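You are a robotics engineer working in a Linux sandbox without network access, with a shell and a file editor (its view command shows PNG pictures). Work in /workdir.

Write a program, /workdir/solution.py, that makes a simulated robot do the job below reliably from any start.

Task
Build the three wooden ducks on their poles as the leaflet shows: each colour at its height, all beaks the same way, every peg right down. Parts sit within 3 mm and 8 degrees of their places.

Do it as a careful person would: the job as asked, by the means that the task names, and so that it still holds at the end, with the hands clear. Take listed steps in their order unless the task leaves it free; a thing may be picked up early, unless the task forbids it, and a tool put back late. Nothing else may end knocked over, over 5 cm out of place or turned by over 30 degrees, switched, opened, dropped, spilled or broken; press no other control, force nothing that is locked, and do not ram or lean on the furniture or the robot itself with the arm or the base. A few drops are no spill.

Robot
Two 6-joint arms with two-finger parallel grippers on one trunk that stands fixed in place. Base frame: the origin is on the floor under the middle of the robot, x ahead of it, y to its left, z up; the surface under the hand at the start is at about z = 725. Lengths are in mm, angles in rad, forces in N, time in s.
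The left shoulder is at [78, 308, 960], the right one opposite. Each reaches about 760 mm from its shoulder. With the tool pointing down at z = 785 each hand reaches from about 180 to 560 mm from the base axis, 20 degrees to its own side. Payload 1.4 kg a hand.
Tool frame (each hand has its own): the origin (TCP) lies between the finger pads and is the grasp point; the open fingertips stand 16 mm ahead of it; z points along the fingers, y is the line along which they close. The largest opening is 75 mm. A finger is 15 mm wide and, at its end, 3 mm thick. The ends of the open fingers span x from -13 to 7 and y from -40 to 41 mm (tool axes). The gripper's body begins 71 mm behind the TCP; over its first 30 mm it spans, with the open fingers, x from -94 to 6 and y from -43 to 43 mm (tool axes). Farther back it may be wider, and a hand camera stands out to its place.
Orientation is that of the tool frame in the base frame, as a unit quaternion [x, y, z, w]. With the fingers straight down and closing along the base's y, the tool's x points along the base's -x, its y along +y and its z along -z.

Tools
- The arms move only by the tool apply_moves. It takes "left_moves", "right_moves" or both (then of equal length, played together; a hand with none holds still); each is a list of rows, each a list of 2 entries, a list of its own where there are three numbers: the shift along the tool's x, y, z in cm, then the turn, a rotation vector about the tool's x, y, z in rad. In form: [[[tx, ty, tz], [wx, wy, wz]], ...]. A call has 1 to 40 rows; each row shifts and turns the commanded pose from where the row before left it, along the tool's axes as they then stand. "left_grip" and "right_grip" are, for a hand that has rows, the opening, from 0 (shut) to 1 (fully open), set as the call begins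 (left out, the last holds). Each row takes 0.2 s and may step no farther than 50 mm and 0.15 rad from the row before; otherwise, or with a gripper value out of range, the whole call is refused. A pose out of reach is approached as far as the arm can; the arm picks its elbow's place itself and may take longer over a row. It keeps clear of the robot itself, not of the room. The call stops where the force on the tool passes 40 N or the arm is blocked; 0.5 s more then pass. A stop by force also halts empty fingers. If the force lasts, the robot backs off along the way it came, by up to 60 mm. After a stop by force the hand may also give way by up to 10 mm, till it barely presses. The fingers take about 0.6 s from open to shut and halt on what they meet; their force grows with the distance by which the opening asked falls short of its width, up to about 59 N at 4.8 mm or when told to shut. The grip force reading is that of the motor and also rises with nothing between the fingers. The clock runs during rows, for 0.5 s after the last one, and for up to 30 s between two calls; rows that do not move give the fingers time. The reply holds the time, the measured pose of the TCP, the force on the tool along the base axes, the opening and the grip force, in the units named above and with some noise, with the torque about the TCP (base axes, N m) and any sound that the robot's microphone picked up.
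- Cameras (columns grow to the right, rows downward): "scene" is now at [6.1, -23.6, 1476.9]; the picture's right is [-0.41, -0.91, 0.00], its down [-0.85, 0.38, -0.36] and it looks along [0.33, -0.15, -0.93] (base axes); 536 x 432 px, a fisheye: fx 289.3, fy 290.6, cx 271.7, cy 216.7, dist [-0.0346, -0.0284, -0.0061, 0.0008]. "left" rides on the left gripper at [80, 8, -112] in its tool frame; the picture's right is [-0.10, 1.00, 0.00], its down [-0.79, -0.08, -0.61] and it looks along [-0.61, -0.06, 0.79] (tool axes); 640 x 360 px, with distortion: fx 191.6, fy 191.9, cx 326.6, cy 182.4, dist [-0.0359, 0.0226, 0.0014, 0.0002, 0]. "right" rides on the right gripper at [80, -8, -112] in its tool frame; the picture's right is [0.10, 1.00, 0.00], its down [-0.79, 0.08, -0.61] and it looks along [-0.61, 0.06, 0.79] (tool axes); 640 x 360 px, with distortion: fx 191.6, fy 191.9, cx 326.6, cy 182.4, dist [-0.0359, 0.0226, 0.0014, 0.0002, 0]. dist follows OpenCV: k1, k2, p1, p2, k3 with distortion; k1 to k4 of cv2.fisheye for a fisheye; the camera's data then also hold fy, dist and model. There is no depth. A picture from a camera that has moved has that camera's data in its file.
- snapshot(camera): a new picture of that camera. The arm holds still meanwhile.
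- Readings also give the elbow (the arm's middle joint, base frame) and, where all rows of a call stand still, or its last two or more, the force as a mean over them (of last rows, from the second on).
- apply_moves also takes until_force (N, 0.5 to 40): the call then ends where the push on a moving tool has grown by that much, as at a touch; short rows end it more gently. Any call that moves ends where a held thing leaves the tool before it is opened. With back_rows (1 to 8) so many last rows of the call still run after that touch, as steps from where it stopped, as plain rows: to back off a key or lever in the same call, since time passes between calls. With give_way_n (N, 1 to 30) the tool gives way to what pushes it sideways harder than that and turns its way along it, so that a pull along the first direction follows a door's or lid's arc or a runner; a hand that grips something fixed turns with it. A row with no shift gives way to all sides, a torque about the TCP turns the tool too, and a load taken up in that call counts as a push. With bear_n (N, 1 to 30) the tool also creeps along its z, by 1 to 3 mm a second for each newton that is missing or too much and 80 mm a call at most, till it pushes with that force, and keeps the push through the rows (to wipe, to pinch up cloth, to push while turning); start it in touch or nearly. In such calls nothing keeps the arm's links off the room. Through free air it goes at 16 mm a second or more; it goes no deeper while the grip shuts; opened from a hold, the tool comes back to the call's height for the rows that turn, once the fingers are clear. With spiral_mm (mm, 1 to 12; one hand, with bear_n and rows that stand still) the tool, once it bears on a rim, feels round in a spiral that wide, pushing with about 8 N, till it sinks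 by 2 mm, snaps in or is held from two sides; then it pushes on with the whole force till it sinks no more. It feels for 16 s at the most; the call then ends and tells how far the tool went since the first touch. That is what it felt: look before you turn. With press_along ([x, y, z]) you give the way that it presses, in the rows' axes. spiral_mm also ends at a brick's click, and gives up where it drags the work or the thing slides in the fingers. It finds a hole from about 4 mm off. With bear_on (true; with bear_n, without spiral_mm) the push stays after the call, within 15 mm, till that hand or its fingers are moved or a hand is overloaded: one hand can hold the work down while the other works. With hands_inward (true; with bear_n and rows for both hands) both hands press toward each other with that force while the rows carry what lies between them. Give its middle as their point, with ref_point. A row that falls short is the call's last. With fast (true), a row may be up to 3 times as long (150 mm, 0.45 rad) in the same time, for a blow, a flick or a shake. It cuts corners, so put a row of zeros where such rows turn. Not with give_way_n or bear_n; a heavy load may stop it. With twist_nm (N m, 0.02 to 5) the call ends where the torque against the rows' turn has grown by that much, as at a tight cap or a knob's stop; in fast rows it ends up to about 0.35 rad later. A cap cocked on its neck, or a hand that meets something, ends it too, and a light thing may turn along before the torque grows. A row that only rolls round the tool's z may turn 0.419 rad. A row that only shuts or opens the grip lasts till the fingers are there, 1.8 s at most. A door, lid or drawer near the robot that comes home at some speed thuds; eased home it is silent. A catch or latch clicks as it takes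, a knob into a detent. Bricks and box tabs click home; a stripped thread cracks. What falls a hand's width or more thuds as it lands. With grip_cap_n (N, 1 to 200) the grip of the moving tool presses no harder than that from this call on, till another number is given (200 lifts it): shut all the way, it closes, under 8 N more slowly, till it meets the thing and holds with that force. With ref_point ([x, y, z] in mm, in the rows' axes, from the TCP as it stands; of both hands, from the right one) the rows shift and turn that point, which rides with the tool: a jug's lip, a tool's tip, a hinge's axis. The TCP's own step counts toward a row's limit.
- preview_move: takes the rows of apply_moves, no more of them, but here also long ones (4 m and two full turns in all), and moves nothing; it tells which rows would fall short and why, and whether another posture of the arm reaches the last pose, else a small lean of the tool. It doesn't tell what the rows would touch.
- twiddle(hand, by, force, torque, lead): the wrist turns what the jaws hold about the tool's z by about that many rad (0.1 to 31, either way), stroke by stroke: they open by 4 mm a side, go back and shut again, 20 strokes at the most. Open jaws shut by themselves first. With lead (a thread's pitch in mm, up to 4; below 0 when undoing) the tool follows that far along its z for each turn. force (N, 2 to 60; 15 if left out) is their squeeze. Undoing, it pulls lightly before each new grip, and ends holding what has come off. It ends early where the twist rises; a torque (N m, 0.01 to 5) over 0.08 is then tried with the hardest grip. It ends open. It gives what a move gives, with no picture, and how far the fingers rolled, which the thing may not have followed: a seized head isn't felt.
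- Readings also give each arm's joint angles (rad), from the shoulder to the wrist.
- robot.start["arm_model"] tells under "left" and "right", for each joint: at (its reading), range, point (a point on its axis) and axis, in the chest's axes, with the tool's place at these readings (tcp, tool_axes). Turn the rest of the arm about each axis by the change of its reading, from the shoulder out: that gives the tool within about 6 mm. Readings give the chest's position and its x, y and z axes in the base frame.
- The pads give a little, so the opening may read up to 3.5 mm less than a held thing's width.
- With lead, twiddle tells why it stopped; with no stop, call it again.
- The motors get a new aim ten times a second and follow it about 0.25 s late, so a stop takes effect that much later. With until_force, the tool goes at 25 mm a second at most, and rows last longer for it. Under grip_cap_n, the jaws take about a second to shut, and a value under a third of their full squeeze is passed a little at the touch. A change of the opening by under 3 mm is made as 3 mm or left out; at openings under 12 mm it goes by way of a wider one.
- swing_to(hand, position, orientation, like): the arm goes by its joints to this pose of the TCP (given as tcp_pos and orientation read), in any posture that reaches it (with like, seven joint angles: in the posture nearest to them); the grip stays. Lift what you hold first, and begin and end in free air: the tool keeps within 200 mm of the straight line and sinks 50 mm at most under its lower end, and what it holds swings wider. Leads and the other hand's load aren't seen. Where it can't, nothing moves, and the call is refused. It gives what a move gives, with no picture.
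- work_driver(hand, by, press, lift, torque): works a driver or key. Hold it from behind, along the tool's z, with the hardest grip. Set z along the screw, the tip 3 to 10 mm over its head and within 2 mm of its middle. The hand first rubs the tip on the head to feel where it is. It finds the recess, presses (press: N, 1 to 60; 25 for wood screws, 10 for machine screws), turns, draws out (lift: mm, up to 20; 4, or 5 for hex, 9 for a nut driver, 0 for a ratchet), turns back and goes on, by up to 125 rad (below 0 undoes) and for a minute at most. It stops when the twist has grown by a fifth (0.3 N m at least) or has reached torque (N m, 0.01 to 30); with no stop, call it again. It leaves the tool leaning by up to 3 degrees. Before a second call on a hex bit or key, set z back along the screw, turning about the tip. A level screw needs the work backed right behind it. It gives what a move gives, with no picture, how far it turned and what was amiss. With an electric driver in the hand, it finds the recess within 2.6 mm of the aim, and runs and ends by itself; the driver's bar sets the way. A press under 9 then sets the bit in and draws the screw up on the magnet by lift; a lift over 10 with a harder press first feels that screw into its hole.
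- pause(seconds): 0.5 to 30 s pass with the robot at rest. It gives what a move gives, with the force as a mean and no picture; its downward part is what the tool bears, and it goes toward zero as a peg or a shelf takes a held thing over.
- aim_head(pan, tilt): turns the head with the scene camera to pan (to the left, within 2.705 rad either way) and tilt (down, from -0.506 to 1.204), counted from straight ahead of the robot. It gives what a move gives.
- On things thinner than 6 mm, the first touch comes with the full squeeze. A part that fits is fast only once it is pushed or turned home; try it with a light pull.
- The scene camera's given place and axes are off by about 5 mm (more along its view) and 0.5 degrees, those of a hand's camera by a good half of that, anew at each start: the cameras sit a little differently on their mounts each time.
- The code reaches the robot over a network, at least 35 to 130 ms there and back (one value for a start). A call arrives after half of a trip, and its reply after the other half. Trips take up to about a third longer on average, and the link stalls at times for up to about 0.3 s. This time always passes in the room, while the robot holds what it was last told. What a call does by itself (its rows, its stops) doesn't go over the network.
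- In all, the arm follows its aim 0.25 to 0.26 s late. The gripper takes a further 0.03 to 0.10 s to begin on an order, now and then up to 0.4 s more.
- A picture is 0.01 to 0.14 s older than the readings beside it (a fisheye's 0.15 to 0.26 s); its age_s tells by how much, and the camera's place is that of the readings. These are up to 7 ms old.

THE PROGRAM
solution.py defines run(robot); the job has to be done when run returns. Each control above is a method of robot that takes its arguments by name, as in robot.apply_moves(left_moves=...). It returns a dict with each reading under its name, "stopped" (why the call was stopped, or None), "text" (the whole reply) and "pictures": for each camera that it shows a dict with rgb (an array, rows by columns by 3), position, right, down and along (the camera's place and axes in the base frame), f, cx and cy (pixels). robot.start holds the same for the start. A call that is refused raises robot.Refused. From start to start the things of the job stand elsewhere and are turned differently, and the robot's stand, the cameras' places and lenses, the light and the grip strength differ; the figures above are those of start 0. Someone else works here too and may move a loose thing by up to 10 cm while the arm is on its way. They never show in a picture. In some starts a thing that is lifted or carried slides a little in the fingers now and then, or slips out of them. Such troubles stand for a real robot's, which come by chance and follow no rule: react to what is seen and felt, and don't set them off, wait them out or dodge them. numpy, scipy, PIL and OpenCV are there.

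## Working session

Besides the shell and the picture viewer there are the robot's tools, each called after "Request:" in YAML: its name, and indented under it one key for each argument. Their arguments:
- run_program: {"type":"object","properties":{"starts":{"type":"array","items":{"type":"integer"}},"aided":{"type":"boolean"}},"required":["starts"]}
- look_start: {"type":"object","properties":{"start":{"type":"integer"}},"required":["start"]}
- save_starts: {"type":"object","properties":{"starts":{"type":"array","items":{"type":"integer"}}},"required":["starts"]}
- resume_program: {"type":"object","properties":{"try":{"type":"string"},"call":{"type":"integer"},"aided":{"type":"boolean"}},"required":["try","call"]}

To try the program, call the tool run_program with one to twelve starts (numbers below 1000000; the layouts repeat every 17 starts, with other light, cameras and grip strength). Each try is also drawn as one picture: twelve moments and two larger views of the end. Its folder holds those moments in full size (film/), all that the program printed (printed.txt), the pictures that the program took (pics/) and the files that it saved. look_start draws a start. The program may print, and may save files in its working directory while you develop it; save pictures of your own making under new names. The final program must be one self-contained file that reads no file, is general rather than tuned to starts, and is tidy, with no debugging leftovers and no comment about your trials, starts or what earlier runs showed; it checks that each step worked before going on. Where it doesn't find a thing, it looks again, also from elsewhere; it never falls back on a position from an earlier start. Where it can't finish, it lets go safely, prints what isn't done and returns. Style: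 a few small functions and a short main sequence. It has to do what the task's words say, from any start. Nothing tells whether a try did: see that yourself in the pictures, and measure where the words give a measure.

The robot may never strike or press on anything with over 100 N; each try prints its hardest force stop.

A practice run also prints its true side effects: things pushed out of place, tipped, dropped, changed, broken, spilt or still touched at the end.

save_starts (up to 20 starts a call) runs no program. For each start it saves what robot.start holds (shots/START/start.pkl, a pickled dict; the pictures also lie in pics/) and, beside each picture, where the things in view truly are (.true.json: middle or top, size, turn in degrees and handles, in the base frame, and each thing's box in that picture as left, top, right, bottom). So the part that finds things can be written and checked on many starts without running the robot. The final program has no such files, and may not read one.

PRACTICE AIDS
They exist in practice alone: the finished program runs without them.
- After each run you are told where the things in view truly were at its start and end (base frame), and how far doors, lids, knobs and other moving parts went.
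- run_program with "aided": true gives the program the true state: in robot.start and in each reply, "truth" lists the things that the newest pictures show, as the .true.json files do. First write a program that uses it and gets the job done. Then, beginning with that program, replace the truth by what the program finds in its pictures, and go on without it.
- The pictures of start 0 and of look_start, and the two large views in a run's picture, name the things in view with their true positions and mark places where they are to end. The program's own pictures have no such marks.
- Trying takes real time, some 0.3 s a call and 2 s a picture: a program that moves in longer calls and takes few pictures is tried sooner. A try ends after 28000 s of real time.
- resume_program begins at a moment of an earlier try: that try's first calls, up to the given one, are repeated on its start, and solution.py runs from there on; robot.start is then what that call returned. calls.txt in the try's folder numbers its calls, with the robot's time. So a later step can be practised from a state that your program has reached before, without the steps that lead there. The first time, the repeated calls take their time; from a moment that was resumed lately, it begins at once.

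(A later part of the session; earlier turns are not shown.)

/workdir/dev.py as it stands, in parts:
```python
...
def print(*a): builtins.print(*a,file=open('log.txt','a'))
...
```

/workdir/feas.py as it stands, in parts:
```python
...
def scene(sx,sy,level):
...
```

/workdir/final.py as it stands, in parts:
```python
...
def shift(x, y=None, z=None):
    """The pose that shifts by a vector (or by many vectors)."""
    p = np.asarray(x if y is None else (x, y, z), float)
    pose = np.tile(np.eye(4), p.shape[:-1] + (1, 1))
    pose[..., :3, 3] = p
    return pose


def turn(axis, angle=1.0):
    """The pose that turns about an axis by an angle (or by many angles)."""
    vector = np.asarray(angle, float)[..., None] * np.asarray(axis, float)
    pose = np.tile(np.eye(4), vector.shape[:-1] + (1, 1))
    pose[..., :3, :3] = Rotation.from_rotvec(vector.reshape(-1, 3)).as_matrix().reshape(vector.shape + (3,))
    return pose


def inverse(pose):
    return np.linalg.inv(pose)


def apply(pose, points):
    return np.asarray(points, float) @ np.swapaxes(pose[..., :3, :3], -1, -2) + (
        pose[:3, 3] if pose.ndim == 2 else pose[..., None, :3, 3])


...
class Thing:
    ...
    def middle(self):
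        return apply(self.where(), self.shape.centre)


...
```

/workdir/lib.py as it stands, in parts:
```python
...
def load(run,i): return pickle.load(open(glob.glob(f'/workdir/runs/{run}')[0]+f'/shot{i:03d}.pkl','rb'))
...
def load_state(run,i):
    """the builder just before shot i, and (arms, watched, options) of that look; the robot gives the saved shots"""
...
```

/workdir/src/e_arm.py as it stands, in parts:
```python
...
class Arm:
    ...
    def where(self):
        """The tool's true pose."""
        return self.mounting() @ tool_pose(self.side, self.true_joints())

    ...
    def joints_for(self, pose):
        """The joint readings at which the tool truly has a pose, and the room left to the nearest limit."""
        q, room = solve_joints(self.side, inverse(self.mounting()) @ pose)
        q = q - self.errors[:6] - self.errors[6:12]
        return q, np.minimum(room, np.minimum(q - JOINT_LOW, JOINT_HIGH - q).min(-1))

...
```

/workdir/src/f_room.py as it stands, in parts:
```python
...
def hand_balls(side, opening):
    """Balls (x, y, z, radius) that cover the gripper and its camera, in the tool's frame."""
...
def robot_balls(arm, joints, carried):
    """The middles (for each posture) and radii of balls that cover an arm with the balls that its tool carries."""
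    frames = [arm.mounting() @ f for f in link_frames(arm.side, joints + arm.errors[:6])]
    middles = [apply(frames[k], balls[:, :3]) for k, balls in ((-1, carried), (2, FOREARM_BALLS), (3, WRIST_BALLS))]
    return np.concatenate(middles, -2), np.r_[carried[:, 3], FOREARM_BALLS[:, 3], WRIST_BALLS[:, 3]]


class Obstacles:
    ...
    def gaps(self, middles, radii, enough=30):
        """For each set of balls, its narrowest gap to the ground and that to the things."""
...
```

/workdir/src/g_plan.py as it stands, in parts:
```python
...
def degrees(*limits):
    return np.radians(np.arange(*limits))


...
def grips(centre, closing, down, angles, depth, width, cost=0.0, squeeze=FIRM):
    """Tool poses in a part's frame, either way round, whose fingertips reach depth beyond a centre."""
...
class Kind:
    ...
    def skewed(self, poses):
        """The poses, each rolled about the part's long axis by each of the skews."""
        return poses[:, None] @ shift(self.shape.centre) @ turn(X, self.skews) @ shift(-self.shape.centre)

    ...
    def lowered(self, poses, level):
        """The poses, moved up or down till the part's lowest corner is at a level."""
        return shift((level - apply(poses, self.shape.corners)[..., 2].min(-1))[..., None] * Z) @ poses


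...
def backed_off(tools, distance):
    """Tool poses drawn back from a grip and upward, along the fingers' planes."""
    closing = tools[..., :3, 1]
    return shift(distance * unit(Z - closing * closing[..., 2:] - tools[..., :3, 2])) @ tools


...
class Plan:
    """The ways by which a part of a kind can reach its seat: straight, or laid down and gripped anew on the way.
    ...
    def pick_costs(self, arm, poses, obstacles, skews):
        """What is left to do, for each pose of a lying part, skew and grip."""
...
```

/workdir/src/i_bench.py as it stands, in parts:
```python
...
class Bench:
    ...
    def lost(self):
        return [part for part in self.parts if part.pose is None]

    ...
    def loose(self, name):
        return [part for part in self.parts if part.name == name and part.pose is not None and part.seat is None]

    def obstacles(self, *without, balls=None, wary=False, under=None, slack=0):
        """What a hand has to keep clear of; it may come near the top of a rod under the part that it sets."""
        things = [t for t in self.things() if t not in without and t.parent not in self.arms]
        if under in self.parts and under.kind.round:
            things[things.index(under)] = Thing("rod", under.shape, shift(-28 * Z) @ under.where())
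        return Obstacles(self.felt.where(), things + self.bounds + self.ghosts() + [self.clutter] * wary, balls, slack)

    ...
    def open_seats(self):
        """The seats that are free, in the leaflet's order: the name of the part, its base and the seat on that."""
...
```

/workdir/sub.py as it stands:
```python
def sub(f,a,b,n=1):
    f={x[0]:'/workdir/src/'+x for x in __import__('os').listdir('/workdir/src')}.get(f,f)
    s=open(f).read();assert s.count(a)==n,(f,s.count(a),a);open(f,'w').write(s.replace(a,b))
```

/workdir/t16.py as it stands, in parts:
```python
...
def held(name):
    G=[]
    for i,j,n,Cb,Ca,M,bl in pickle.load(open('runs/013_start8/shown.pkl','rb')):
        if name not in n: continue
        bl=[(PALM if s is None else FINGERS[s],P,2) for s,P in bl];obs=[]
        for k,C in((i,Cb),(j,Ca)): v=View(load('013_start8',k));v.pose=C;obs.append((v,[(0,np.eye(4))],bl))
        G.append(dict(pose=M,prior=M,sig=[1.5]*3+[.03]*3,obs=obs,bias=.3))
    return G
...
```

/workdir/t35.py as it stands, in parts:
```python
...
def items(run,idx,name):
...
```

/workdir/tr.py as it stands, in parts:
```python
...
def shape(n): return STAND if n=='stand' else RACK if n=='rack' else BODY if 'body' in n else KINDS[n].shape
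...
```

```bash
cd /workdir && grep -n "head" runs/045_start97/log.txt | grep -v "shot\|again" | cut -c1-200 | head -60; cat > t52.py <<'E'
from lib import *
b,_=load_state('045_start97',227)
for p in b.parts: p.mended=0
p=b.loose('head')[0];print(p.where(),p.middle(),'felt',b.felt.where()[:3,3])
print('lowest',apply(p.where(),p.shape.corners)[:,2].min())
print('true',[t for t in load('045_start97',227)['truth'] if 'head' in t['name']])
k=p.kind;ob=b.obstacles(p)
for arm in b.arms:
  for s,sk in enumerate(k.skews):
    tools=k.skewed(p.where()[None])[0,s]@k.grips;op=k.widths+PICK_MARGIN+SKEW_MARGIN*abs(sk)
    rows=[]
    for g,(t,o) in enumerate(zip(tools,op)):
        balls=np.vstack([hand_balls(arm.side,o),hand_balls(arm.side,max(o-PICK_MARGIN,0))[:12]])
        r=[]
        for m in (t,backed_off(t,APPROACH),shift(0,0,LIFT)@t):
            j,room=arm.joints_for(m);r.append((room,*ob.gaps(*robot_balls(arm,j,balls))))
        r=np.array(r)
        if r[:,0].min()>-0.1 and r[:,1].min()>-8: print(arm.name,'skew %.2f'%sk,g,'w',k.widths[g],'z',t[:3,2],'room',r[:,0],'ground',r[:,1],'gap',r[:,2])
E
python3 t52.py | cut -c1-220 | head -120
```

```text
20:  found head 0.84 [401.79 -73.47 744.22] 1.00
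23:  found head 0.80 [336.73 188.44 734.51] -0.03
25:  found head 0.77 [468.45 326.08 734.84] -0.04
347:PICK head left cost 1.7 level 0 skew 0.00 at [ 9.1 11.1  6. ] z [ 0.03 -0.01 -1.  ] call 460
372:PICK head right cost 2.4 level 0 skew 0.00 at [-6.49  0.   18.24] z [ 0.56 -0.33 -0.76] call 493
405:MISHAP the head cannot be brought to its place call 531
409:MISHAP the head cannot be brought to its place call 537
412:MISHAP the head cannot be brought to its place call 542
416:MISHAP the head cannot be brought to its place call 547
419:MISHAP the head cannot be brought to its place call 552
422:MISHAP the head cannot be brought to its place call 557
426:MISHAP the head cannot be brought to its place call 562
431:MISHAP the head cannot be brought to its place call 567
434:MISHAP the head cannot be brought to its place call 572
438:PICK head left cost 6.1 level 2 skew 0.00 at [ 9.1  -7.01 14.75] z [ 0.44  0.25 -0.86] call 577
463:PICK head right cost 1.4 level 0 skew 0.00 at [ 9.1   6.2  15.91] z [ 0.18  0.76 -0.63] call 607
471:PICK head right cost 2.2 level 0 skew 0.00 at [ 9.1   5.21 16.9 ] z [ 0.15  0.64 -0.75] call 620
474:MISHAP the head has moved call 622
475:PICK head left cost 2.3 level 1 skew 0.00 at [-1.75  0.   20.45] z [-0.18  0.08 -0.98] call 623
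491:PICK head right cost 0.7 level 0 skew 0.00 at [-7.74  0.   16.99] z [ 0.3   0.7  -0.65] call 646
[[ -0.48   0.02  -0.88 349.24]
 [  0.88   0.03  -0.48 186.3 ]
 [  0.01  -1.    -0.03 734.14]
 [  0.     0.     0.     1.  ]] [336.77 188.68 733.96] felt [ 504.19 -106.13  734.  ]
lowest 724.5854501931487
true [{'name': 'duck head', 'centre': [332.0, 180.0, 734.0], 'size': [43.0, 18.0, 19.0], 'yaw': -61.0, 'tilt': 90, 'foot_top_z': [725.0, 743.0]}, {'name': 'duck head', 'centre': [508.0, 11.0, 903.0], 'size': [43.0, 18.0,
left skew -0.52 144 w 42.2 z [ 0.68  0.39 -0.62] room [0.51 0.53 0.52] ground [-1.73 30.   30.  ] gap [  3.95 -14.84   3.95]
left skew -0.52 146 w 42.2 z [ 0.58  0.33 -0.75] room [0.56 0.58 0.58] ground [-1.73 30.   30.  ] gap [ 8.22 -7.05  8.22]
left skew -0.52 147 w 42.2 z [ 0.58  0.33 -0.75] room [0.28 0.37 0.28] ground [-1.73 30.   30.  ] gap [-14.7  -25.24 -10.27]
left skew -0.52 148 w 42.2 z [ 0.45  0.26 -0.85] room [0.63 0.65 0.66] ground [-1.73 30.   30.  ] gap [16.38  4.74 16.38]
left skew -0.52 149 w 42.2 z [ 0.45  0.26 -0.85] room [0.21 0.27 0.21] ground [-1.73 30.   30.  ] gap [ 7.6   6.18 11.21]
left skew -0.52 150 w 42.2 z [ 0.32  0.19 -0.93] room [0.72 0.75 0.76] ground [-1.55 30.   30.  ] gap [28.18 20.27 28.18]
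left skew -0.52 151 w 42.2 z [ 0.32  0.19 -0.93] room [0.13 0.16 0.13] ground [-1.73 30.   30.  ] gap [28.94 28.79 30.  ]
left skew -0.52 152 w 42.2 z [ 0.17  0.11 -0.98] room [0.84 0.87 0.87] ground [-1.73 30.   30.  ] gap [30. 30. 30.]
left skew -0.52 153 w 42.2 z [ 0.17  0.11 -0.98] room [0.04 0.06 0.04] ground [-1.73 30.   30.  ] gap [30. 30. 30.]
left skew -0.52 154 w 42.2 z [ 0.02  0.03 -1.  ] room [0.97 0.88 0.92] ground [-1.73 30.   30.  ] gap [30. 30. 30.]
left skew -0.52 155 w 42.2 z [ 0.02  0.03 -1.  ] room [-0.05 -0.05 -0.05] ground [-1.73 30.   30.  ] gap [30. 30. 30.]
left skew -0.52 156 w 42.2 z [-0.13 -0.06 -0.99] room [0.89 0.72 0.77] ground [-1.73 30.   30.  ] gap [30. 30. 30.]
left skew -0.52 158 w 42.2 z [-0.28 -0.14 -0.95] room [0.71 0.55 0.6 ] ground [-2.12 30.   30.  ] gap [30. 30. 30.]
left skew -0.52 160 w 42.2 z [-0.42 -0.22 -0.88] room [0.52 0.36 0.43] ground [-2.15 30.   30.  ] gap [30. 30. 30.]
left skew -0.52 162 w 42.2 z [-0.55 -0.29 -0.78] room [0.32 0.16 0.24] ground [-2.68 30.   30.  ] gap [30. 30. 30.]
left skew -0.26 92 w 42.2 z [ 0.63  0.36 -0.69] room [0.53 0.55 0.54] ground [-1.73 30.   28.4 ] gap [  3.88 -13.17   3.88]
left skew -0.26 142 w 42.2 z [ 0.63  0.36 -0.69] room [0.53 0.55 0.54] ground [-0.95 30.   30.  ] gap [  5.93 -11.12   5.93]
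left skew -0.26 143 w 42.2 z [ 0.63  0.36 -0.69] room [0.32 0.43 0.31] ground [-5.72 30.   30.  ] gap [-29.57 -34.44 -17.4 ]
left skew -0.26 144 w 42.2 z [ 0.52  0.3  -0.8 ] room [0.59 0.61 0.61] ground [-0.63 30.   30.  ] gap [12.17 -1.29 12.17]
left skew -0.26 145 w 42.2 z [ 0.52  0.3  -0.8 ] room [0.25 0.32 0.24] ground [-0.79 30.   30.  ] gap [ -1.46 -10.48  -0.98]
left skew -0.26 146 w 42.2 z [ 0.39  0.23 -0.89] room [0.67 0.7  0.7 ] ground [-1.6 30.  30. ] gap [22.19 12.41 22.19]
left skew -0.26 147 w 42.2 z [ 0.39  0.23 -0.89] room [0.17 0.21 0.17] ground [-1.48 30.   30.  ] gap [18.22 22.51 24.98]
left skew -0.26 148 w 42.2 z [ 0.24  0.15 -0.96] room [0.78 0.81 0.81] ground [-1.73 30.   30.  ] gap [30.   29.66 30.  ]
left skew -0.26 149 w 42.2 z [ 0.24  0.15 -0.96] room [0.09 0.11 0.08] ground [-1.73 30.   30.  ] gap [30. 30. 30.]
left skew -0.26 150 w 42.2 z [ 0.1   0.07 -0.99] room [0.9  0.94 0.93] ground [-1.73 30.   30.  ] gap [30. 30. 30.]
left skew -0.26 151 w 42.2 z [ 0.1   0.07 -0.99] room [-0.    0.   -0.01] ground [-1.73 30.   30.  ] gap [30. 30. 30.]
left skew -0.26 152 w 42.2 z [-0.06 -0.02 -1.  ] room [0.97 0.8  0.85] ground [-1.73 30.   30.  ] gap [30. 30. 30.]
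left skew -0.26 154 w 42.2 z [-0.21 -0.1  -0.97] room [0.8  0.64 0.69] ground [-2.15 30.   30.  ] gap [30. 30. 30.]
left skew -0.26 156 w 42.2 z [-0.35 -0.18 -0.92] room [0.62 0.46 0.52] ground [-2.15 30.   30.  ] gap [30. 30. 30.]
left skew -0.26 158 w 42.2 z [-0.49 -0.26 -0.84] room [0.42 0.26 0.34] ground [-2.68 30.   30.  ] gap [30. 30. 30.]
left skew -0.26 169 w 19.6 z [-0.03  0.57 -0.82] room [0.46 0.31 0.38] ground [-2.88 30.   30.  ] gap [30. 30. 30.]
left skew -0.26 171 w 19.6 z [ 0.16  0.3  -0.94] room [0.97 0.8  0.85] ground [-1.51 30.   30.  ] gap [30. 30. 30.]
left skew -0.26 173 w 19.6 z [ 0.32 -0.   -0.95] room [0.71 0.71 0.74] ground [-1.43 30.   30.  ] gap [30. 30. 30.]
left skew -0.26 175 w 19.6 z [ 0.45 -0.31 -0.84] room [0.38 0.34 0.41] ground [-2.9 30.  30. ] gap [30. 30. 30.]
left skew -0.26 177 w 19.6 z [ 0.53 -0.57 -0.63] room [0.18 0.07 0.16] ground [-4. 30. 30.] gap [-2.81 24.59 30.  ]
left skew 0.00 88 w 42.2 z [ 0.68  0.39 -0.62] room [0.51 0.53 0.52] ground [-0.77 30.   29.07] gap [  2.36 -16.43   2.36]
left skew 0.00 90 w 42.2 z [ 0.58  0.33 -0.75] room [0.55 0.57 0.57] ground [-0.92 30.   29.21] gap [ 6.31 -8.96  6.31]
left skew 0.00 91 w 42.2 z [ 0.58  0.33 -0.75] room [0.3  0.39 0.29] ground [-0.74 30.   29.34] gap [-18.9  -27.45 -12.18]
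left skew 0.00 92 w 42.2 z [ 0.45  0.26 -0.85] room [0.62 0.64 0.65] ground [-0.83 30.   29.63] gap [14.1   2.47 14.1 ]
left skew 0.00 93 w 42.2 z [ 0.45  0.26 -0.85] room [0.22 0.28 0.22] ground [-0.7  30.   29.71] gap [5.33 1.6  7.53]
left skew 0.00 138 w 42.2 z [ 0.68  0.39 -0.62] room [0.51 0.53 0.52] ground [-0.14 30.   30.  ] gap [  4.43 -14.37   4.43]
left skew 0.00 140 w 42.2 z [ 0.58  0.33 -0.75] room [0.56 0.57 0.58] ground [-1.07 30.   30.  ] gap [ 8.7  -6.58  8.7 ]
left skew 0.00 141 w 42.2 z [ 0.58  0.33 -0.75] room [0.28 0.37 0.28] ground [-0.9 30.  30. ] gap [-15.9  -25.03  -9.8 ]
left skew 0.00 142 w 42.2 z [ 0.45  0.26 -0.85] room [0.63 0.65 0.66] ground [-1.73 30.   30.  ] gap [16.86  5.22 16.86]
left skew 0.00 143 w 42.2 z [ 0.45  0.26 -0.85] room [0.21 0.27 0.2 ] ground [-1.73 30.   30.  ] gap [ 8.08  5.42 11.  ]
left skew 0.00 144 w 42.2 z [ 0.32  0.19 -0.93] room [0.72 0.75 0.75] ground [-1.73 30.   30.  ] gap [28.66 20.75 28.66]
left skew 0.00 145 w 42.2 z [ 0.32  0.19 -0.93] room [0.13 0.16 0.12] ground [-1.73 30.   30.  ] gap [29.4  29.27 30.  ]
left skew 0.00 146 w 42.2 z [ 0.17  0.11 -0.98] room [0.84 0.87 0.87] ground [-1.73 30.   30.  ] gap [30. 30. 30.]
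left skew 0.00 147 w 42.2 z [ 0.17  0.11 -0.98] room [0.04 0.06 0.04] ground [-1.73 30.   30.  ] gap [30. 30. 30.]
left skew 0.00 148 w 42.2 z [ 0.02  0.03 -1.  ] room [0.97 0.88 0.93] ground [-1.63 30.   30.  ] gap [30. 30. 30.]
left skew 0.00 149 w 42.2 z [ 0.02  0.03 -1.  ] room [-0.05 -0.05 -0.05] ground [-1.73 30.   30.  ] gap [30. 30. 30.]
left skew 0.00 150 w 42.2 z [-0.13 -0.06 -0.99] room [0.89 0.72 0.77] ground [-2.15 30.   30.  ] gap [30. 30. 30.]
left skew 0.00 152 w 42.2 z [-0.28 -0.14 -0.95] room [0.71 0.55 0.61] ground [-2.15 30.   30.  ] gap [30. 30. 30.]
left skew 0.00 154 w 42.2 z [-0.42 -0.22 -0.88] room [0.52 0.37 0.43] ground [-2.68 30.   30.  ] gap [30. 30. 30.]
left skew 0.00 156 w 42.2 z [-0.55 -0.29 -0.78] room [0.32 0.16 0.24] ground [-3.32 30.   30.  ] gap [30. 30. 30.]
left skew 0.00 169 w 19.6 z [-0.22  0.46 -0.86] room [0.35 0.19 0.27] ground [-2.15 30.   30.  ] gap [15.28 10.95 14.18]
left skew 0.00 171 w 19.6 z [-0.07  0.18 -0.98] room [0.8  0.64 0.69] ground [-1.73 30.   30.  ] gap [30. 30. 30.]
left skew 0.00 173 w 19.6 z [ 0.1  -0.13 -0.99] room [0.86 0.89 0.89] ground [-1.41 30.   30.  ] gap [30. 30. 30.]
left skew 0.00 175 w 19.6 z [ 0.26 -0.42 -0.87] room [0.55 0.55 0.58] ground [-1.2 30.  30. ] gap [30. 30. 30.]
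left skew 0.00 177 w 19.6 z [ 0.38 -0.65 -0.65] room [0.32 0.29 0.32] ground [-1.33 30.   30.  ] gap [30. 30. 30.]
left skew 0.26 86 w 42.2 z [ 0.63  0.36 -0.69] room [0.53 0.55 0.54] ground [-1.73 30.   28.87] gap [  3.87 -13.18   3.87]
left skew 0.26 88 w 42.2 z [ 0.52  0.3  -0.8 ] room [0.59 0.6  0.61] ground [-1.63 30.   29.08] gap [ 9.76 -3.7   9.76]
left skew 0.26 89 w 42.2 z [ 0.52  0.3  -0.8 ] room [0.26 0.33 0.26] ground [-1.73 30.   29.19] gap [ -4.18 -14.21  -3.75]
left skew 0.26 90 w 42.2 z [ 0.39  0.23 -0.89] room [0.67 0.69 0.69] ground [-1.24 30.   29.56] gap [19.39  9.61 19.39]
left skew 0.26 91 w 42.2 z [ 0.39  0.23 -0.89] room [0.18 0.23 0.18] ground [-1.44 30.   29.62] gap [15.42 18.1  20.93]
left skew 0.26 92 w 42.2 z [ 0.24  0.15 -0.96] room [0.77 0.8  0.8 ] ground [-2.02 30.   30.  ] gap [30.   26.44 30.  ]
left skew 0.26 93 w 42.2 z [ 0.24  0.15 -0.96] room [0.1  0.12 0.1 ] ground [-0.88 30.   30.  ] gap [30. 30. 30.]
left skew 0.26 136 w 42.2 z [ 0.63  0.36 -0.69] room [0.53 0.55 0.54] ground [-1.63 30.   29.51] gap [  5.97 -11.08   5.97]
left skew 0.26 137 w 42.2 z [ 0.63  0.36 -0.69] room [0.32 0.43 0.31] ground [-7.67 30.   29.68] gap [-30.79 -34.41 -17.36]
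left skew 0.26 138 w 42.2 z [ 0.52  0.3  -0.8 ] room [0.59 0.61 0.61] ground [-1.73 30.   29.93] gap [12.21 -1.26 12.21]
left skew 0.26 139 w 42.2 z [ 0.52  0.3  -0.8 ] room [0.24 0.32 0.24] ground [-1.73 30.   30.  ] gap [ -1.94 -11.43  -1.2 ]
left skew 0.26 140 w 42.2 z [ 0.39  0.23 -0.89] room [0.67 0.7  0.7 ] ground [-1.73 30.   30.  ] gap [22.23 12.45 22.23]
left skew 0.26 141 w 42.2 z [ 0.39  0.23 -0.89] room [0.17 0.21 0.17] ground [-1.73 30.   30.  ] gap [18.25 21.32 24.17]
left skew 0.26 142 w 42.2 z [ 0.24  0.15 -0.96] room [0.78 0.81 0.81] ground [-1.73 30.   30.  ] gap [30.  29.7 30. ]
left skew 0.26 143 w 42.2 z [ 0.24  0.15 -0.96] room [0.09 0.11 0.08] ground [-1.73 30.   30.  ] gap [30. 30. 30.]
left skew 0.26 144 w 42.2 z [ 0.1   0.07 -0.99] room [0.9  0.94 0.93] ground [-1.73 30.   30.  ] gap [30. 30. 30.]
left skew 0.26 145 w 42.2 z [ 0.1   0.07 -0.99] room [-0.    0.   -0.01] ground [-1.89 30.   30.  ] gap [30. 30. 30.]
left skew 0.26 146 w 42.2 z [-0.06 -0.02 -1.  ] room [0.98 0.81 0.85] ground [-2.15 30.   30.  ] gap [30. 30. 30.]
left skew 0.26 148 w 42.2 z [-0.21 -0.1  -0.97] room [0.81 0.64 0.69] ground [-2.15 30.   30.  ] gap [30. 30. 30.]
left skew 0.26 150 w 42.2 z [-0.35 -0.18 -0.92] room [0.62 0.46 0.52] ground [-2.68 30.   30.  ] gap [30. 30. 30.]
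left skew 0.26 152 w 42.2 z [-0.49 -0.26 -0.84] room [0.43 0.27 0.34] ground [-3.32 30.   29.89] gap [30. 30. 30.]
left skew 0.26 169 w 19.6 z [-0.42  0.35 -0.84] room [0.18 0.01 0.1 ] ground [-3.32 30.   27.43] gap [-10.28 -26.35 -14.45]
left skew 0.26 171 w 19.6 z [-0.29  0.05 -0.96] room [0.59 0.43 0.49] ground [-2.68 30.   28.82] gap [30. 30. 30.]
left skew 0.26 173 w 19.6 z [-0.12 -0.25 -0.96] room [0.98 0.8  0.85] ground [-2.15 30.   28.9 ] gap [30. 30. 30.]
left skew 0.26 175 w 19.6 z [ 0.06 -0.52 -0.85] room [0.76 0.8  0.78] ground [-2.68 30.   27.41] gap [30. 30. 30.]
left skew 0.26 177 w 19.6 z [ 0.24 -0.74 -0.64] room [0.51 0.54 0.51] ground [-2.71 30.   26.29] gap [30. 30. 30.]
left skew 0.52 82 w 42.2 z [ 0.68  0.39 -0.62] room [0.51 0.53 0.52] ground [-1.73 30.   28.76] gap [  2.46 -16.33   2.46]
left skew 0.52 84 w 42.2 z [ 0.58  0.33 -0.75] room [0.55 0.57 0.57] ground [-1.73 30.   28.76] gap [ 6.41 -8.86  6.41]
left skew 0.52 85 w 42.2 z [ 0.58  0.33 -0.75] room [0.29 0.39 0.29] ground [-1.73 30.   28.91] gap [-18.5  -27.35 -12.08]
left skew 0.52 86 w 42.2 z [ 0.45  0.26 -0.85] room [0.62 0.64 0.65] ground [-1.73 30.   29.04] gap [14.2   2.57 14.2 ]
left skew 0.52 87 w 42.2 z [ 0.45  0.26 -0.85] room [0.22 0.28 0.22] ground [-1.73 30.   29.14] gap [5.43 1.96 7.77]
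left skew 0.52 88 w 42.2 z [ 0.32  0.19 -0.93] room [0.71 0.74 0.74] ground [-1.73 30.   29.57] gap [25.6  17.68 25.6 ]
left skew 0.52 89 w 42.2 z [ 0.32  0.19 -0.93] room [0.14 0.18 0.14] ground [-2.15 30.   29.63] gap [26.34 26.21 30.  ]
left skew 0.52 90 w 42.2 z [ 0.17  0.11 -0.98] room [0.83 0.86 0.86] ground [-2.15 30.   30.  ] gap [30. 30. 30.]
left skew 0.52 91 w 42.2 z [ 0.17  0.11 -0.98] room [0.06 0.07 0.05] ground [-2.1 30.  30. ] gap [30. 30. 30.]
left skew 0.52 92 w 42.2 z [ 0.02  0.03 -1.  ] room [0.96 0.9  0.94] ground [-2.15 30.   30.  ] gap [30. 30. 30.]
left skew 0.52 93 w 42.2 z [ 0.02  0.03 -1.  ] room [-0.04 -0.04 -0.04] ground [-1.89 30.   30.  ] gap [30. 30. 30.]
left skew 0.52 132 w 42.2 z [ 0.68  0.39 -0.62] room [0.51 0.53 0.52] ground [-1.73 30.   28.27] gap [  4.02 -14.77   4.02]
left skew 0.52 134 w 42.2 z [ 0.58  0.33 -0.75] room [0.56 0.57 0.57] ground [-1.81 30.   28.56] gap [ 8.29 -6.98  8.29]
left skew 0.52 135 w 42.2 z [ 0.58  0.33 -0.75] room [0.28 0.37 0.28] ground [-1.73 30.   28.72] gap [-17.53 -25.48 -10.2 ]
left skew 0.52 136 w 42.2 z [ 0.45  0.26 -0.85] room [0.63 0.65 0.65] ground [-2.09 30.   29.03] gap [16.45  4.81 16.45]
left skew 0.52 137 w 42.2 z [ 0.45  0.26 -0.85] room [0.21 0.27 0.21] ground [-1.73 30.   29.15] gap [ 7.67  3.97 10.01]
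left skew 0.52 138 w 42.2 z [ 0.32  0.19 -0.93] room [0.72 0.75 0.75] ground [-2.15 30.   29.66] gap [28.25 20.34 28.25]
left skew 0.52 139 w 42.2 z [ 0.32  0.19 -0.93] room [0.13 0.16 0.13] ground [-1.76 30.   29.73] gap [29.   28.86 30.  ]
left skew 0.52 140 w 42.2 z [ 0.17  0.11 -0.98] room [0.84 0.87 0.87] ground [-2.15 30.   30.  ] gap [30. 30. 30.]
left skew 0.52 141 w 42.2 z [ 0.17  0.11 -0.98] room [0.04 0.06 0.04] ground [-2.15 30.   30.  ] gap [30. 30. 30.]
left skew 0.52 142 w 42.2 z [ 0.02  0.03 -1.  ] room [0.97 0.89 0.93] ground [-2.15 30.   30.  ] gap [30. 30. 30.]
left skew 0.52 143 w 42.2 z [ 0.02  0.03 -1.  ] room [-0.05 -0.05 -0.05] ground [-2.15 30.   30.  ] gap [30. 30. 30.]
left skew 0.52 144 w 42.2 z [-0.13 -0.06 -0.99] room [0.9  0.73 0.78] ground [-2.15 30.   30.  ] gap [30. 30. 30.]
left skew 0.52 146 w 42.2 z [-0.28 -0.14 -0.95] room [0.72 0.56 0.61] ground [-2.68 30.   29.69] gap [30. 30. 30.]
left skew 0.52 148 w 42.2 z [-0.42 -0.22 -0.88] room [0.53 0.37 0.44] ground [-2.7  30.   29.13] gap [30. 30. 30.]
left skew 0.52 150 w 42.2 z [-0.55 -0.29 -0.78] room [0.32 0.17 0.25] ground [-4.06 30.   28.72] gap [30. 30. 30.]
left skew 0.52 171 w 19.6 z [-0.5  -0.06 -0.86] room [0.33 0.15 0.24] ground [-7.79 26.99 21.21] gap [30. 30. 30.]
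left skew 0.52 172 w 19.6 z [-0.33 -0.37 -0.87] room [-0.08 -0.03 -0.08] ground [-7.67 27.17 21.33] gap [30. 30. 30.]
```

```bash
cd /workdir && cp -r src bak/src10 && cat > t53.py <<'E'
# parts lying on the table near the board's front edge: how many can be picked
from feas import *
rng=np.random.default_rng(1)
for sx,sy in [(510,-115),(610,35),(460,35)]:
  for level,rests in ((1,dict(up=[UPRIGHT],side=[ON_LEFT,ON_RIGHT])),(2,dict(side=[ON_LEFT])),(3,dict(up=[UPRIGHT],side=[ON_LEFT,ON_RIGHT]))):
    b=scene(sx,sy,level);n,base,seat=b.open_seats()[2];kind=[p for p in b.lost() if p.name==n][0].kind
    ob=b.obstacles();plan=Plan(b.arms,kind,base.where()@seat,b.obstacles(under=base));plan.held={a:np.minimum(h,10) for a,h in plan.held.items()}
    for name,R in rests.items():
        N=300;xy=rng.uniform((-200,-390,0),(-150,390,0),(N,3))
        P=kind.lowered(b.felt.where()@shift(xy)@turn(Z,rng.uniform(-np.pi,np.pi,N))@np.array(R)[rng.integers(len(R),size=N)]@shift(-kind.shape.centre),725)
        edge=-145-apply(inverse(b.felt.where())@P,kind.shape.corners)[...,0].max(1);P,edge=P[edge>0][:120],edge[edge>0][:120]
        c=np.min([plan.pick_costs(a,P,ob,slice(None)).min((1,2)) for a in b.arms],0);bad=~np.isfinite(c)
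        print(sx,sy,n,name,'bad %d/%d'%(bad.sum(),len(c)),[f'{bad[m].mean():.2f}' for m in (edge<6,(edge>=6)&(edge<14),edge>=14)],flush=True)
E
time python3 t53.py
```

```text
Traceback (most recent call last):
  File "/workdir/t53.py", line 6, in <module>
    b=scene(sx,sy,level);n,base,seat=b.open_seats()[2];kind=[p for p in b.lost() if p.name==n][0].kind
  File "/workdir/feas.py", line 4, in scene
    b,_=load_state('035_start1',82)
        ~~~~~~~~~~^^^^^^^^^^^^^^^^^
  File "/workdir/lib.py", line 33, in load_state
    return U(open(glob.glob(f'/workdir/runs/{run}')[0]+f'/st{i:03d}.pkl','rb')).load()
           ~~~~~~~~~~~~~~~~~~~~~~~~~~~~~~~~~~~~~~~~~~~~~~~~~~~~~~~~~~~~~~~~~~~~~~~~~^^
  File "/workdir/lib.py", line 32, in persistent_load
    def persistent_load(s,k): return reg[k]
                                     ~~~^^^
KeyError: 'BEHIND'

real	0m0.970s
user	0m0.989s
sys	0m0.117s
```

```bash
cd /workdir && sed -i "s/load_state('035_start1',82)/load_state('045_start97',227)/" feas.py && time python3 t53.py
```

```text
510 -115 yellow body up bad 0/120 ['0.00', '0.00', '0.00']
510 -115 yellow body side bad 0/120 ['0.00', '0.00', '0.00']
510 -115 neck side bad 5/120 ['0.15', '0.09', '0.00']
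510 -115 head up bad 0/120 ['0.00', '0.00', '0.00']
510 -115 head side bad 4/120 ['0.18', '0.00', '0.00']
610 35 yellow body up bad 0/118 ['0.00', '0.00', '0.00']
610 35 yellow body side bad 0/118 ['0.00', '0.00', '0.00']
610 35 neck side bad 4/120 ['0.21', '0.00', '0.00']
610 35 head up bad 0/120 ['0.00', '0.00', '0.00']
610 35 head side bad 1/120 ['0.06', '0.00', '0.00']
460 35 yellow body up bad 0/120 ['0.00', '0.00', '0.00']
460 35 yellow body side bad 0/120 ['0.00', '0.00', '0.00']
460 35 neck side bad 8/120 ['0.29', '0.04', '0.00']
460 35 head up bad 0/120 ['0.00', '0.00', '0.00']
460 35 head side bad 6/120 ['0.22', '0.04', '0.00']
real	2m12.889s
user	2m18.636s
sys	0m1.458s
```

```bash
cd /workdir && python3 - <<'E'
from sub import sub
sub('g','''    rows += grips(top / 2 * Z, Z, X, degrees(0, 360, 15), 3, length, 1) * (length < 60)
''','''    if length < 60:
        rows += grips(top / 2 * Z, Z, X, degrees(0, 360, 15), 3, length, 1)
        rows += [row for end in (4, top - 4) for yaw in turn(Z, degrees(0, 360, 15))
                 for row in grips(end * Z, yaw[:3, 1], yaw[:3, 0], [0], 1.5, diameter, LAST_RESORT)]
''')
sub('g','''FIRM, GENTLE = 55, 15
''','''FIRM, GENTLE = 55, 15
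LAST_RESORT = 3.0
''')
sub('g','''              + [row for way in (Y, -Y) for row in grips(np.array([0, 0, 9.8]), Z, way, degrees(-50, 51, 20), 2, 19.6)])''',
'''              + [row for way, (depth, cost) in itertools.product((Y, -Y), ((2, 0), (-2.5, LAST_RESORT)))
                 for row in grips(np.array([0, 0, 9.8]), Z, way, degrees(-50, 51, 20), depth, 19.6, cost)])''')
E
sed -i 's/for level,rests in ((1,dict(up=\[UPRIGHT\],side=\[ON_LEFT,ON_RIGHT\])),/for level,rests in (/' t53.py; time python3 t53.py
```

```text
510 -115 neck side bad 0/120 ['0.00', '0.00', '0.00']
510 -115 head up bad 0/120 ['0.00', '0.00', '0.00']
510 -115 head side bad 0/120 ['0.00', '0.00', '0.00']
610 35 neck side bad 0/120 ['0.00', '0.00', '0.00']
610 35 head up bad 0/120 ['0.00', '0.00', '0.00']
610 35 head side bad 0/120 ['0.00', '0.00', '0.00']
460 35 neck side bad 1/120 ['0.05', '0.00', '0.00']
460 35 head up bad 0/120 ['0.00', '0.00', '0.00']
460 35 head side bad 0/120 ['0.00', '0.00', '0.00']
real	1m9.601s
user	1m14.158s
sys	0m1.123s
```

```bash
cd /workdir && cat src/c_view.py src/d_map.py
```

```text
# ---------------------------------------------------------------- pictures

def ramp(value, low, high):
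    return np.clip((value - low) / (high - low), 0, 1)


class View:
    """A picture with its lens; pose is where the camera is believed to stand, and hands what of the robot it shows.

    green: where it has the felt's colour; dimness: by how much the lack of light weakens its edges."""

    def __init__(self, picture, camera=None, hands=()):
        self.camera, self.hands = camera, list(hands)
        self.image = cv2.GaussianBlur(np.asarray(picture["rgb"], np.float32), (0, 0), 0.6)
        self.pose = shift(picture["position"])
        self.pose[:3, :3] = Rotation.from_matrix(np.array([picture[k] for k in ("right", "down", "along")]).T).as_matrix()
        self.focal, self.middle = np.array([picture["f"], picture["fy"]]), np.array([picture["cx"], picture["cy"]])
        self.dist, self.fisheye = np.array(picture["dist"], float), picture["model"] == "fisheye"
        red, green, blue = np.moveaxis(cv2.GaussianBlur(self.image, (0, 0), 0.6), -1, 0)
        self.dimness = np.maximum(140 / (cv2.blur(self.image.mean(2), (5, 5)) + 20), 1)
        self.green = np.clip(np.minimum(green - red, 1.5 * (green - blue)) / (green + red + 15), -0.12, 0.06)

    def edge_maps(self):
        """For each of eight directions, how much more edge runs that way near a pixel than all round it (in percent)."""
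        down, right = np.gradient(self.image, axis=(0, 1))
        normals = [(-np.sin(a), np.cos(a)) for a in np.arange(8) * np.pi / 8]
        slopes = np.array([np.linalg.norm(right * np.float32(x) + down * np.float32(y), axis=2) for x, y in normals])
        steepest, maps = slopes.max(0), []
        for slope, (x, y) in zip(slopes, normals):
            beside = [cv2.warpAffine(slope, np.array([[1, 0, k * x], [0, 1, k * y]]), slope.shape[::-1]) for k in (-1, 1)]
            ridge = np.sqrt(ramp(slope * self.dimness, 1.5, 14)) * (slope >= np.maximum(*beside)) * (slope > 0.94 * steepest)
            near = cv2.GaussianBlur(cv2.dilate(ridge.astype(np.float32), np.ones((3, 3))), (0, 0), 0.7)
            maps.append(near - 0.7 * cv2.blur(near, (21, 21)))
        return np.round(100 * np.array(maps)).astype(np.int8)

    def project(self, points, pose=np.eye(4)):
        """The pixels of points that are given in a pose's frame; those behind the camera fall outside."""
        p, k = apply(inverse(self.pose) @ pose, points), self.dist
        x, y = (p[..., i] / np.maximum(p[..., 2], 1e-3) for i in (0, 1))
        r2 = x * x + y * y + 1e-12
        if self.fisheye:
            t = np.arctan(np.sqrt(r2))
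            gain = t * (1 + t ** 2 * (k[0] + t ** 2 * (k[1] + t ** 2 * (k[2] + t ** 2 * k[3])))) / np.sqrt(r2)
            return np.stack([x * gain, y * gain], -1) * self.focal + self.middle
        r2 = np.minimum(r2, 20)
        gain = 1 + r2 * (k[0] + r2 * (k[1] + r2 * k[4])) + 2 * k[2] * y + 2 * k[3] * x
        return np.stack([x * gain + k[3] * r2, y * gain + k[2] * r2], -1) * self.focal + self.middle

    def shows(self, pixels, border=3):
        return ((pixels > border) & (pixels < np.array(self.image.shape[1::-1]) - 1 - border)).all(-1)

    @staticmethod
    def sample(image, pixels):
        flat = np.clip(pixels, -10, 1000).astype(np.float32).reshape(-1, 2)
        grid = np.pad(flat, ((0, 1024 - len(flat) % 1024), (0, 0))).reshape(-1, 1024, 2)
        values = cv2.remap(image, grid, None, cv2.INTER_LINEAR, borderMode=cv2.BORDER_REPLICATE)
        return values.reshape(grid.size // 2, -1)[:len(flat)].reshape(pixels.shape[:-1] + image.shape[2:])

    def clear(self, points, blockers):
        """Which points of the room lie in the picture and behind none of the (shape, pose, margin) blockers."""
        clear = self.shows(self.project(points))
        for shape, pose, margin in blockers:
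            if clear.any():
                into = inverse(pose)
                clear[clear] = ~shape.hides(apply(into, points[clear]), apply(into, self.pose[:3, 3]), margin)
        return clear

    def find_edges(self, pixels, normals, reach):
        """How far along each normal the likeliest edge lies, and how distinct it is (0 to 1)."""
        steps = np.arange(-np.ceil(2 * reach.max()) - 2, np.ceil(2 * reach.max()) + 2.1) / 2
        line = pixels[:, None] + steps[:, None] * normals[:, None]
        beside = 0.8 * normals[:, None, ::-1] * (-1, 1)
        profile = sum(self.sample(self.image, line + k * beside) for k in (-1, 0, 1)) / 3
        slope, steps = np.linalg.norm(profile[:, 2:] - profile[:, :-2], axis=2), steps[2:-2]
        before, here, after = slope[:, :-2], slope[:, 1:-1], slope[:, 2:]
        near = (abs(steps) <= reach[:, None] + 0.25) * np.exp(-(steps / reach[:, None]) ** 2)
        merit = ((here >= after) & (here > before)) * np.sqrt(here) * near
        best = np.arange(len(pixels)), merit.argmax(1)
        a, b, c = before[best], here[best], after[best]
        offset = steps[best[1]] + np.clip((a - c) / np.minimum(a - 2 * b + c, -1e-6), -1, 1) / 4
        return offset, (merit[best] > 0) * ramp(b * self.sample(self.dimness, pixels), 2.5, 12.5)

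    def find_felt_edges(self, pixels, normals, reach, inward):
        """The same for edges that have the felt on one side; inward is 1 where it lies against the normal."""
        steps = np.arange(-np.ceil(reach.max()) - 3, np.ceil(reach.max()) + 3.1)
        green = self.sample(self.green, pixels[:, None] + inward * steps[:, None] * normals[:, None])
        fall = ramp(np.minimum(green[:, :-6], green[:, 1:-5]), -0.015, 0.015) * (green[:, 2:-4] - green[:, 4:-2])
        best = (fall * np.exp(-0.5 * (steps[3:-3] / reach[:, None]) ** 2)).argmax(1)
        return inward * steps[3:-3][best], ramp(fall[np.arange(len(best)), best], 0.02, 0.06)


class Outline:
    """The edges of a shape that a view should show, matched with those that it does show."""

    def __init__(self, view, shape, pose, blockers, pegs_only=False):
        self.view, self.shape, self.eye = view, shape, apply(inverse(pose), view.pose[:3, 3])
        index, point, rim = shape.edges_seen(self.eye)
        clear = view.clear(apply(pose, shape.point[index]), blockers)
        if pegs_only:
            clear &= abs(point[:, 2] - shape.centre[2]) > np.ptp(shape.pieces[0][:, 2]) / 2 + 0.3
        self.index, self.point, self.rim = index[clear], point[clear], rim[clear]

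    def match(self, pose, doubt, by_felt=False):
        """Seeks each edge as far off as the doubt (the covariance of the pose's step) lets it lie."""
        shape, index = self.shape, self.index
        along = shape.along[index]
        probes = [0 * X, X, Y, Z, along, shape.n1[index] + shape.n2[index]]
        pixels, *moves = self.view.project(np.array([self.point + 0.01 * p for p in probes]), pose)
        *by_axis, tangent, outward = [(m - pixels) * 100 for m in moves]
        normals = unit(tangent[:, ::-1] * (-1, 1))
        normals *= np.where((normals * outward).sum(1) < 0, -1, 1)[:, None]
        self.normals, pull = normals, np.array([(m * normals).sum(1) for m in by_axis]).T
        self.rows = np.c_[pull, np.cross(self.point, pull)]
        self.reach = np.clip(1.3 + 2.5 * np.sqrt(abs((self.rows @ doubt) * self.rows).sum(1)), 0, 30)
        self.length = np.minimum(np.linalg.norm(tangent, axis=1) / 1.5, 1)
        if by_felt:
            self.offset, found = self.view.find_felt_edges(pixels, normals, self.reach + 2, 1 if shape is FELT else -1)
            self.found = found * self.rim
        else:
            self.offset, self.found = self.view.find_edges(pixels, normals, self.reach)

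    def shown(self):
        """The weight of each edge point, the outline's the most, and as much of it as the picture shows in its place."""
        weight = self.length * np.where(self.rim, 1, 0.3)
        return weight, weight * self.found * ramp(abs(self.offset), 1.1, 0.6)

    def score(self):
        """The share of the edges that the picture shows in their places; each direction counts alike."""
        weight, shown = self.shown()
        share = shown.sum() / (weight.sum() + 2)
        have, whole = (np.linalg.det((self.normals.T * w) @ self.normals + 2 * k * np.eye(2)) for w, k in ((shown, share), (weight, 1)))
        return np.sqrt(abs(have) / whole)

    def equations(self, step, depth_bias):
        """Six equations of unit noise for the pose's step, with outliers and the picture's biases left out."""
        noise = 0.35 + 0.25 * (self.reach - 1.3)
        miss = self.offset - self.rows @ step
        weight = self.found * self.length / (1 + (miss / (1.2 * noise)) ** 2) ** 2 / noise ** 2
        table = np.c_[self.rows, self.offset, self.rows, self.rim, self.rows[:, :3] @ (self.eye - self.shape.centre)]
        normal = table.T @ (table * weight[:, None])
        bias = np.r_[[0.12] * 3, [0.12 / self.shape.radius + 0.0005] * 3, 0.25, depth_bias + 1e-4]
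        normal = normal[:7, :7] - normal[:7, 7:] @ np.linalg.solve(normal[7:, 7:] + np.diag(bias ** -2), normal[7:, :7])
        root = np.linalg.cholesky(normal[:6, :6] + 1e-5 * np.eye(6))
        return root.T, np.linalg.solve(root, normal[:6, 6])

# ---------------------------------------------------------------- what is known about the room

class Thing:
    """A rigid thing whose pose is given in the frame of its parent: the room, an arm or another thing.

    blur: how far beyond its shape it may hide other things; misses: how often in a row it was not seen in its place."""

    def __init__(self, name, shape, pose=None, parent=None, blur=-0.05):
        self.name, self.shape, self.pose, self.parent, self.blur = name, shape, pose, parent, blur
        self.slot, self.misses = None, 0

    def correct(self, step):
        self.pose = self.pose @ step_pose(step)

    def locate(self, size):
        """Its pose in the room, and how that follows from the filter's state."""
        pose, follows = self.parent.locate(size) if self.parent else (np.eye(4), np.zeros((6, size)))
        pose = pose @ self.pose
        if self.slot:
            follows[:, self.slot] += adjoint(pose)
        return pose, follows

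    def depth_bias(self, camera):
        """The share by which its size in a picture may mislead about its distance."""
        return 0.0

    def where(self):
        return self.parent.where() @ self.pose if self.parent else self.pose

    def middle(self):
        return apply(self.where(), self.shape.centre)


class Belief:
    """A Kalman filter over the poses of the things and the errors of the arms and their cameras."""

    def __init__(self):
        self.cov, self.members = np.zeros((0, 0)), []

    def reset(self, member, spread, frame=np.eye(4)):
        """Enters a member, or forgets what ties it to the others."""
        if member.slot is None:
            member.slot = slice(len(self.cov), len(self.cov) + len(spread))
            self.cov = block_diag(self.cov, np.eye(len(spread)))
            self.members.append(member)
        self.cov[member.slot], self.cov[:, member.slot] = 0, 0
        self.loosen(member, spread, frame)

    def loosen(self, member, spread, frame=np.eye(4)):
        """Adds doubt; that of a thing may be given in another frame, by its pose in the thing's own."""
        root = np.diag(spread) if len(spread) > 6 else adjoint(frame) * spread
        self.cov[member.slot, member.slot] += root @ root.T

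    def fade(self, index, keep, spread):
        """Lets passing errors lose their memory."""
        self.cov[index] *= keep
        self.cov[:, index] *= keep
        self.cov[index, index] += (1 - keep ** 2) * spread ** 2

    def correct(self, change):
        for member in self.members:
            if member.pose is not None:
                member.correct(change[member.slot])

    def seen_from(self, camera, thing):
        """A thing's pose, and how its step as seen from a camera follows from the state."""
        pose, follows = thing.locate(len(self.cov))
        return pose, adjoint(inverse(pose)) @ (follows - camera.locate(len(self.cov))[1])

    def hang(self, thing, parent):
        """Gives a thing another parent, keeping what is known."""
        pose, link = self.seen_from(parent, thing)
        thing.pose, thing.parent = inverse(parent.where()) @ pose, parent
        self.cov[thing.slot] = link @ self.cov
        self.cov[:, thing.slot] = self.cov @ link.T

    def spin(self, thing, twin):
        """Gives a rod's frame a turn that leaves its shaft in its place."""
        thing.pose, link = thing.pose @ twin, adjoint(inverse(twin))
        self.cov[thing.slot] = link @ self.cov[thing.slot]
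        self.cov[:, thing.slot] = self.cov[:, thing.slot] @ link.T

    def copy(self):
        """The state as it is now, for restore."""
        return self.cov.copy(), [dict(vars(member)) for member in self.members]

    def restore(self, state):
        self.cov = state[0].copy()
        for member, values in zip(self.members, state[1]):
            vars(member).update(values)

    def absorb(self, views, things, solids, by_felt=False):
        """Fits the state to the edges in pictures, which the solids may hide; gives the things' outlines."""
        total, outlines, refused = np.zeros(len(self.cov)), {}, set()
        for stage, share in enumerate((1, 0.4, 0.15, 0.05, 0.01, 0, 0, 0)):
            for view in views:
                view.pose = view.camera.where()
            if stage in (0, 2, 5):
                blockers = {t: (t.shape, t.where(), t.blur) for t in solids}
                outlines = {(v, t): Outline(v, t.shape, t.where(), v.hands + [blockers[s] for s in solids if s is not t])
                            for v in views for t in things}
            links = {(v, t): self.seen_from(v.camera, t) for (v, t), o in outlines.items() if len(o.index) > 8}
            for key, (pose, link) in links.items():
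                outlines[key].match(pose, share * link @ self.cov @ link.T, by_felt)
                if stage >= 5 and not by_felt and outlines[key].score() < 0.4:
                    refused.add(key)
            used = [(outlines[v, t], link, t.depth_bias(v.camera)) for (v, t), (_, link) in links.items() if (v, t) not in refused]
            change = np.zeros(len(total))
            for _ in range(3):
                parts = [(*outline.equations(link @ change, bias), link) for outline, link, bias in used]
                rows = np.vstack([a @ link for a, _, link in parts] + [0 * total])
                gain = np.linalg.solve(rows @ self.cov @ rows.T + np.eye(len(rows)), rows @ self.cov).T
                change = gain @ (np.concatenate([b for _, b, _ in parts] + [[0]]) + rows @ total) - total
            self.correct(change)
            total += change
        for view in views:
            view.pose = view.camera.where()
        self.cov -= (0.97 if by_felt else 1) * gain @ rows @ self.cov
        self.cov = (self.cov + self.cov.T) / 2
        return {thing: [outlines[v, t] for v, t in links if t is thing] for thing in things}


def agreement(outlines):
    """How well pictures show a thing's edges in their places (0 to 1); nan where they show too little of it."""
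    weights = [np.sqrt(o.length.sum()) * (o.length.sum() > 15) for o in outlines]
    return np.average([o.score() for o in outlines], weights=weights) if any(weights) else np.nan
```

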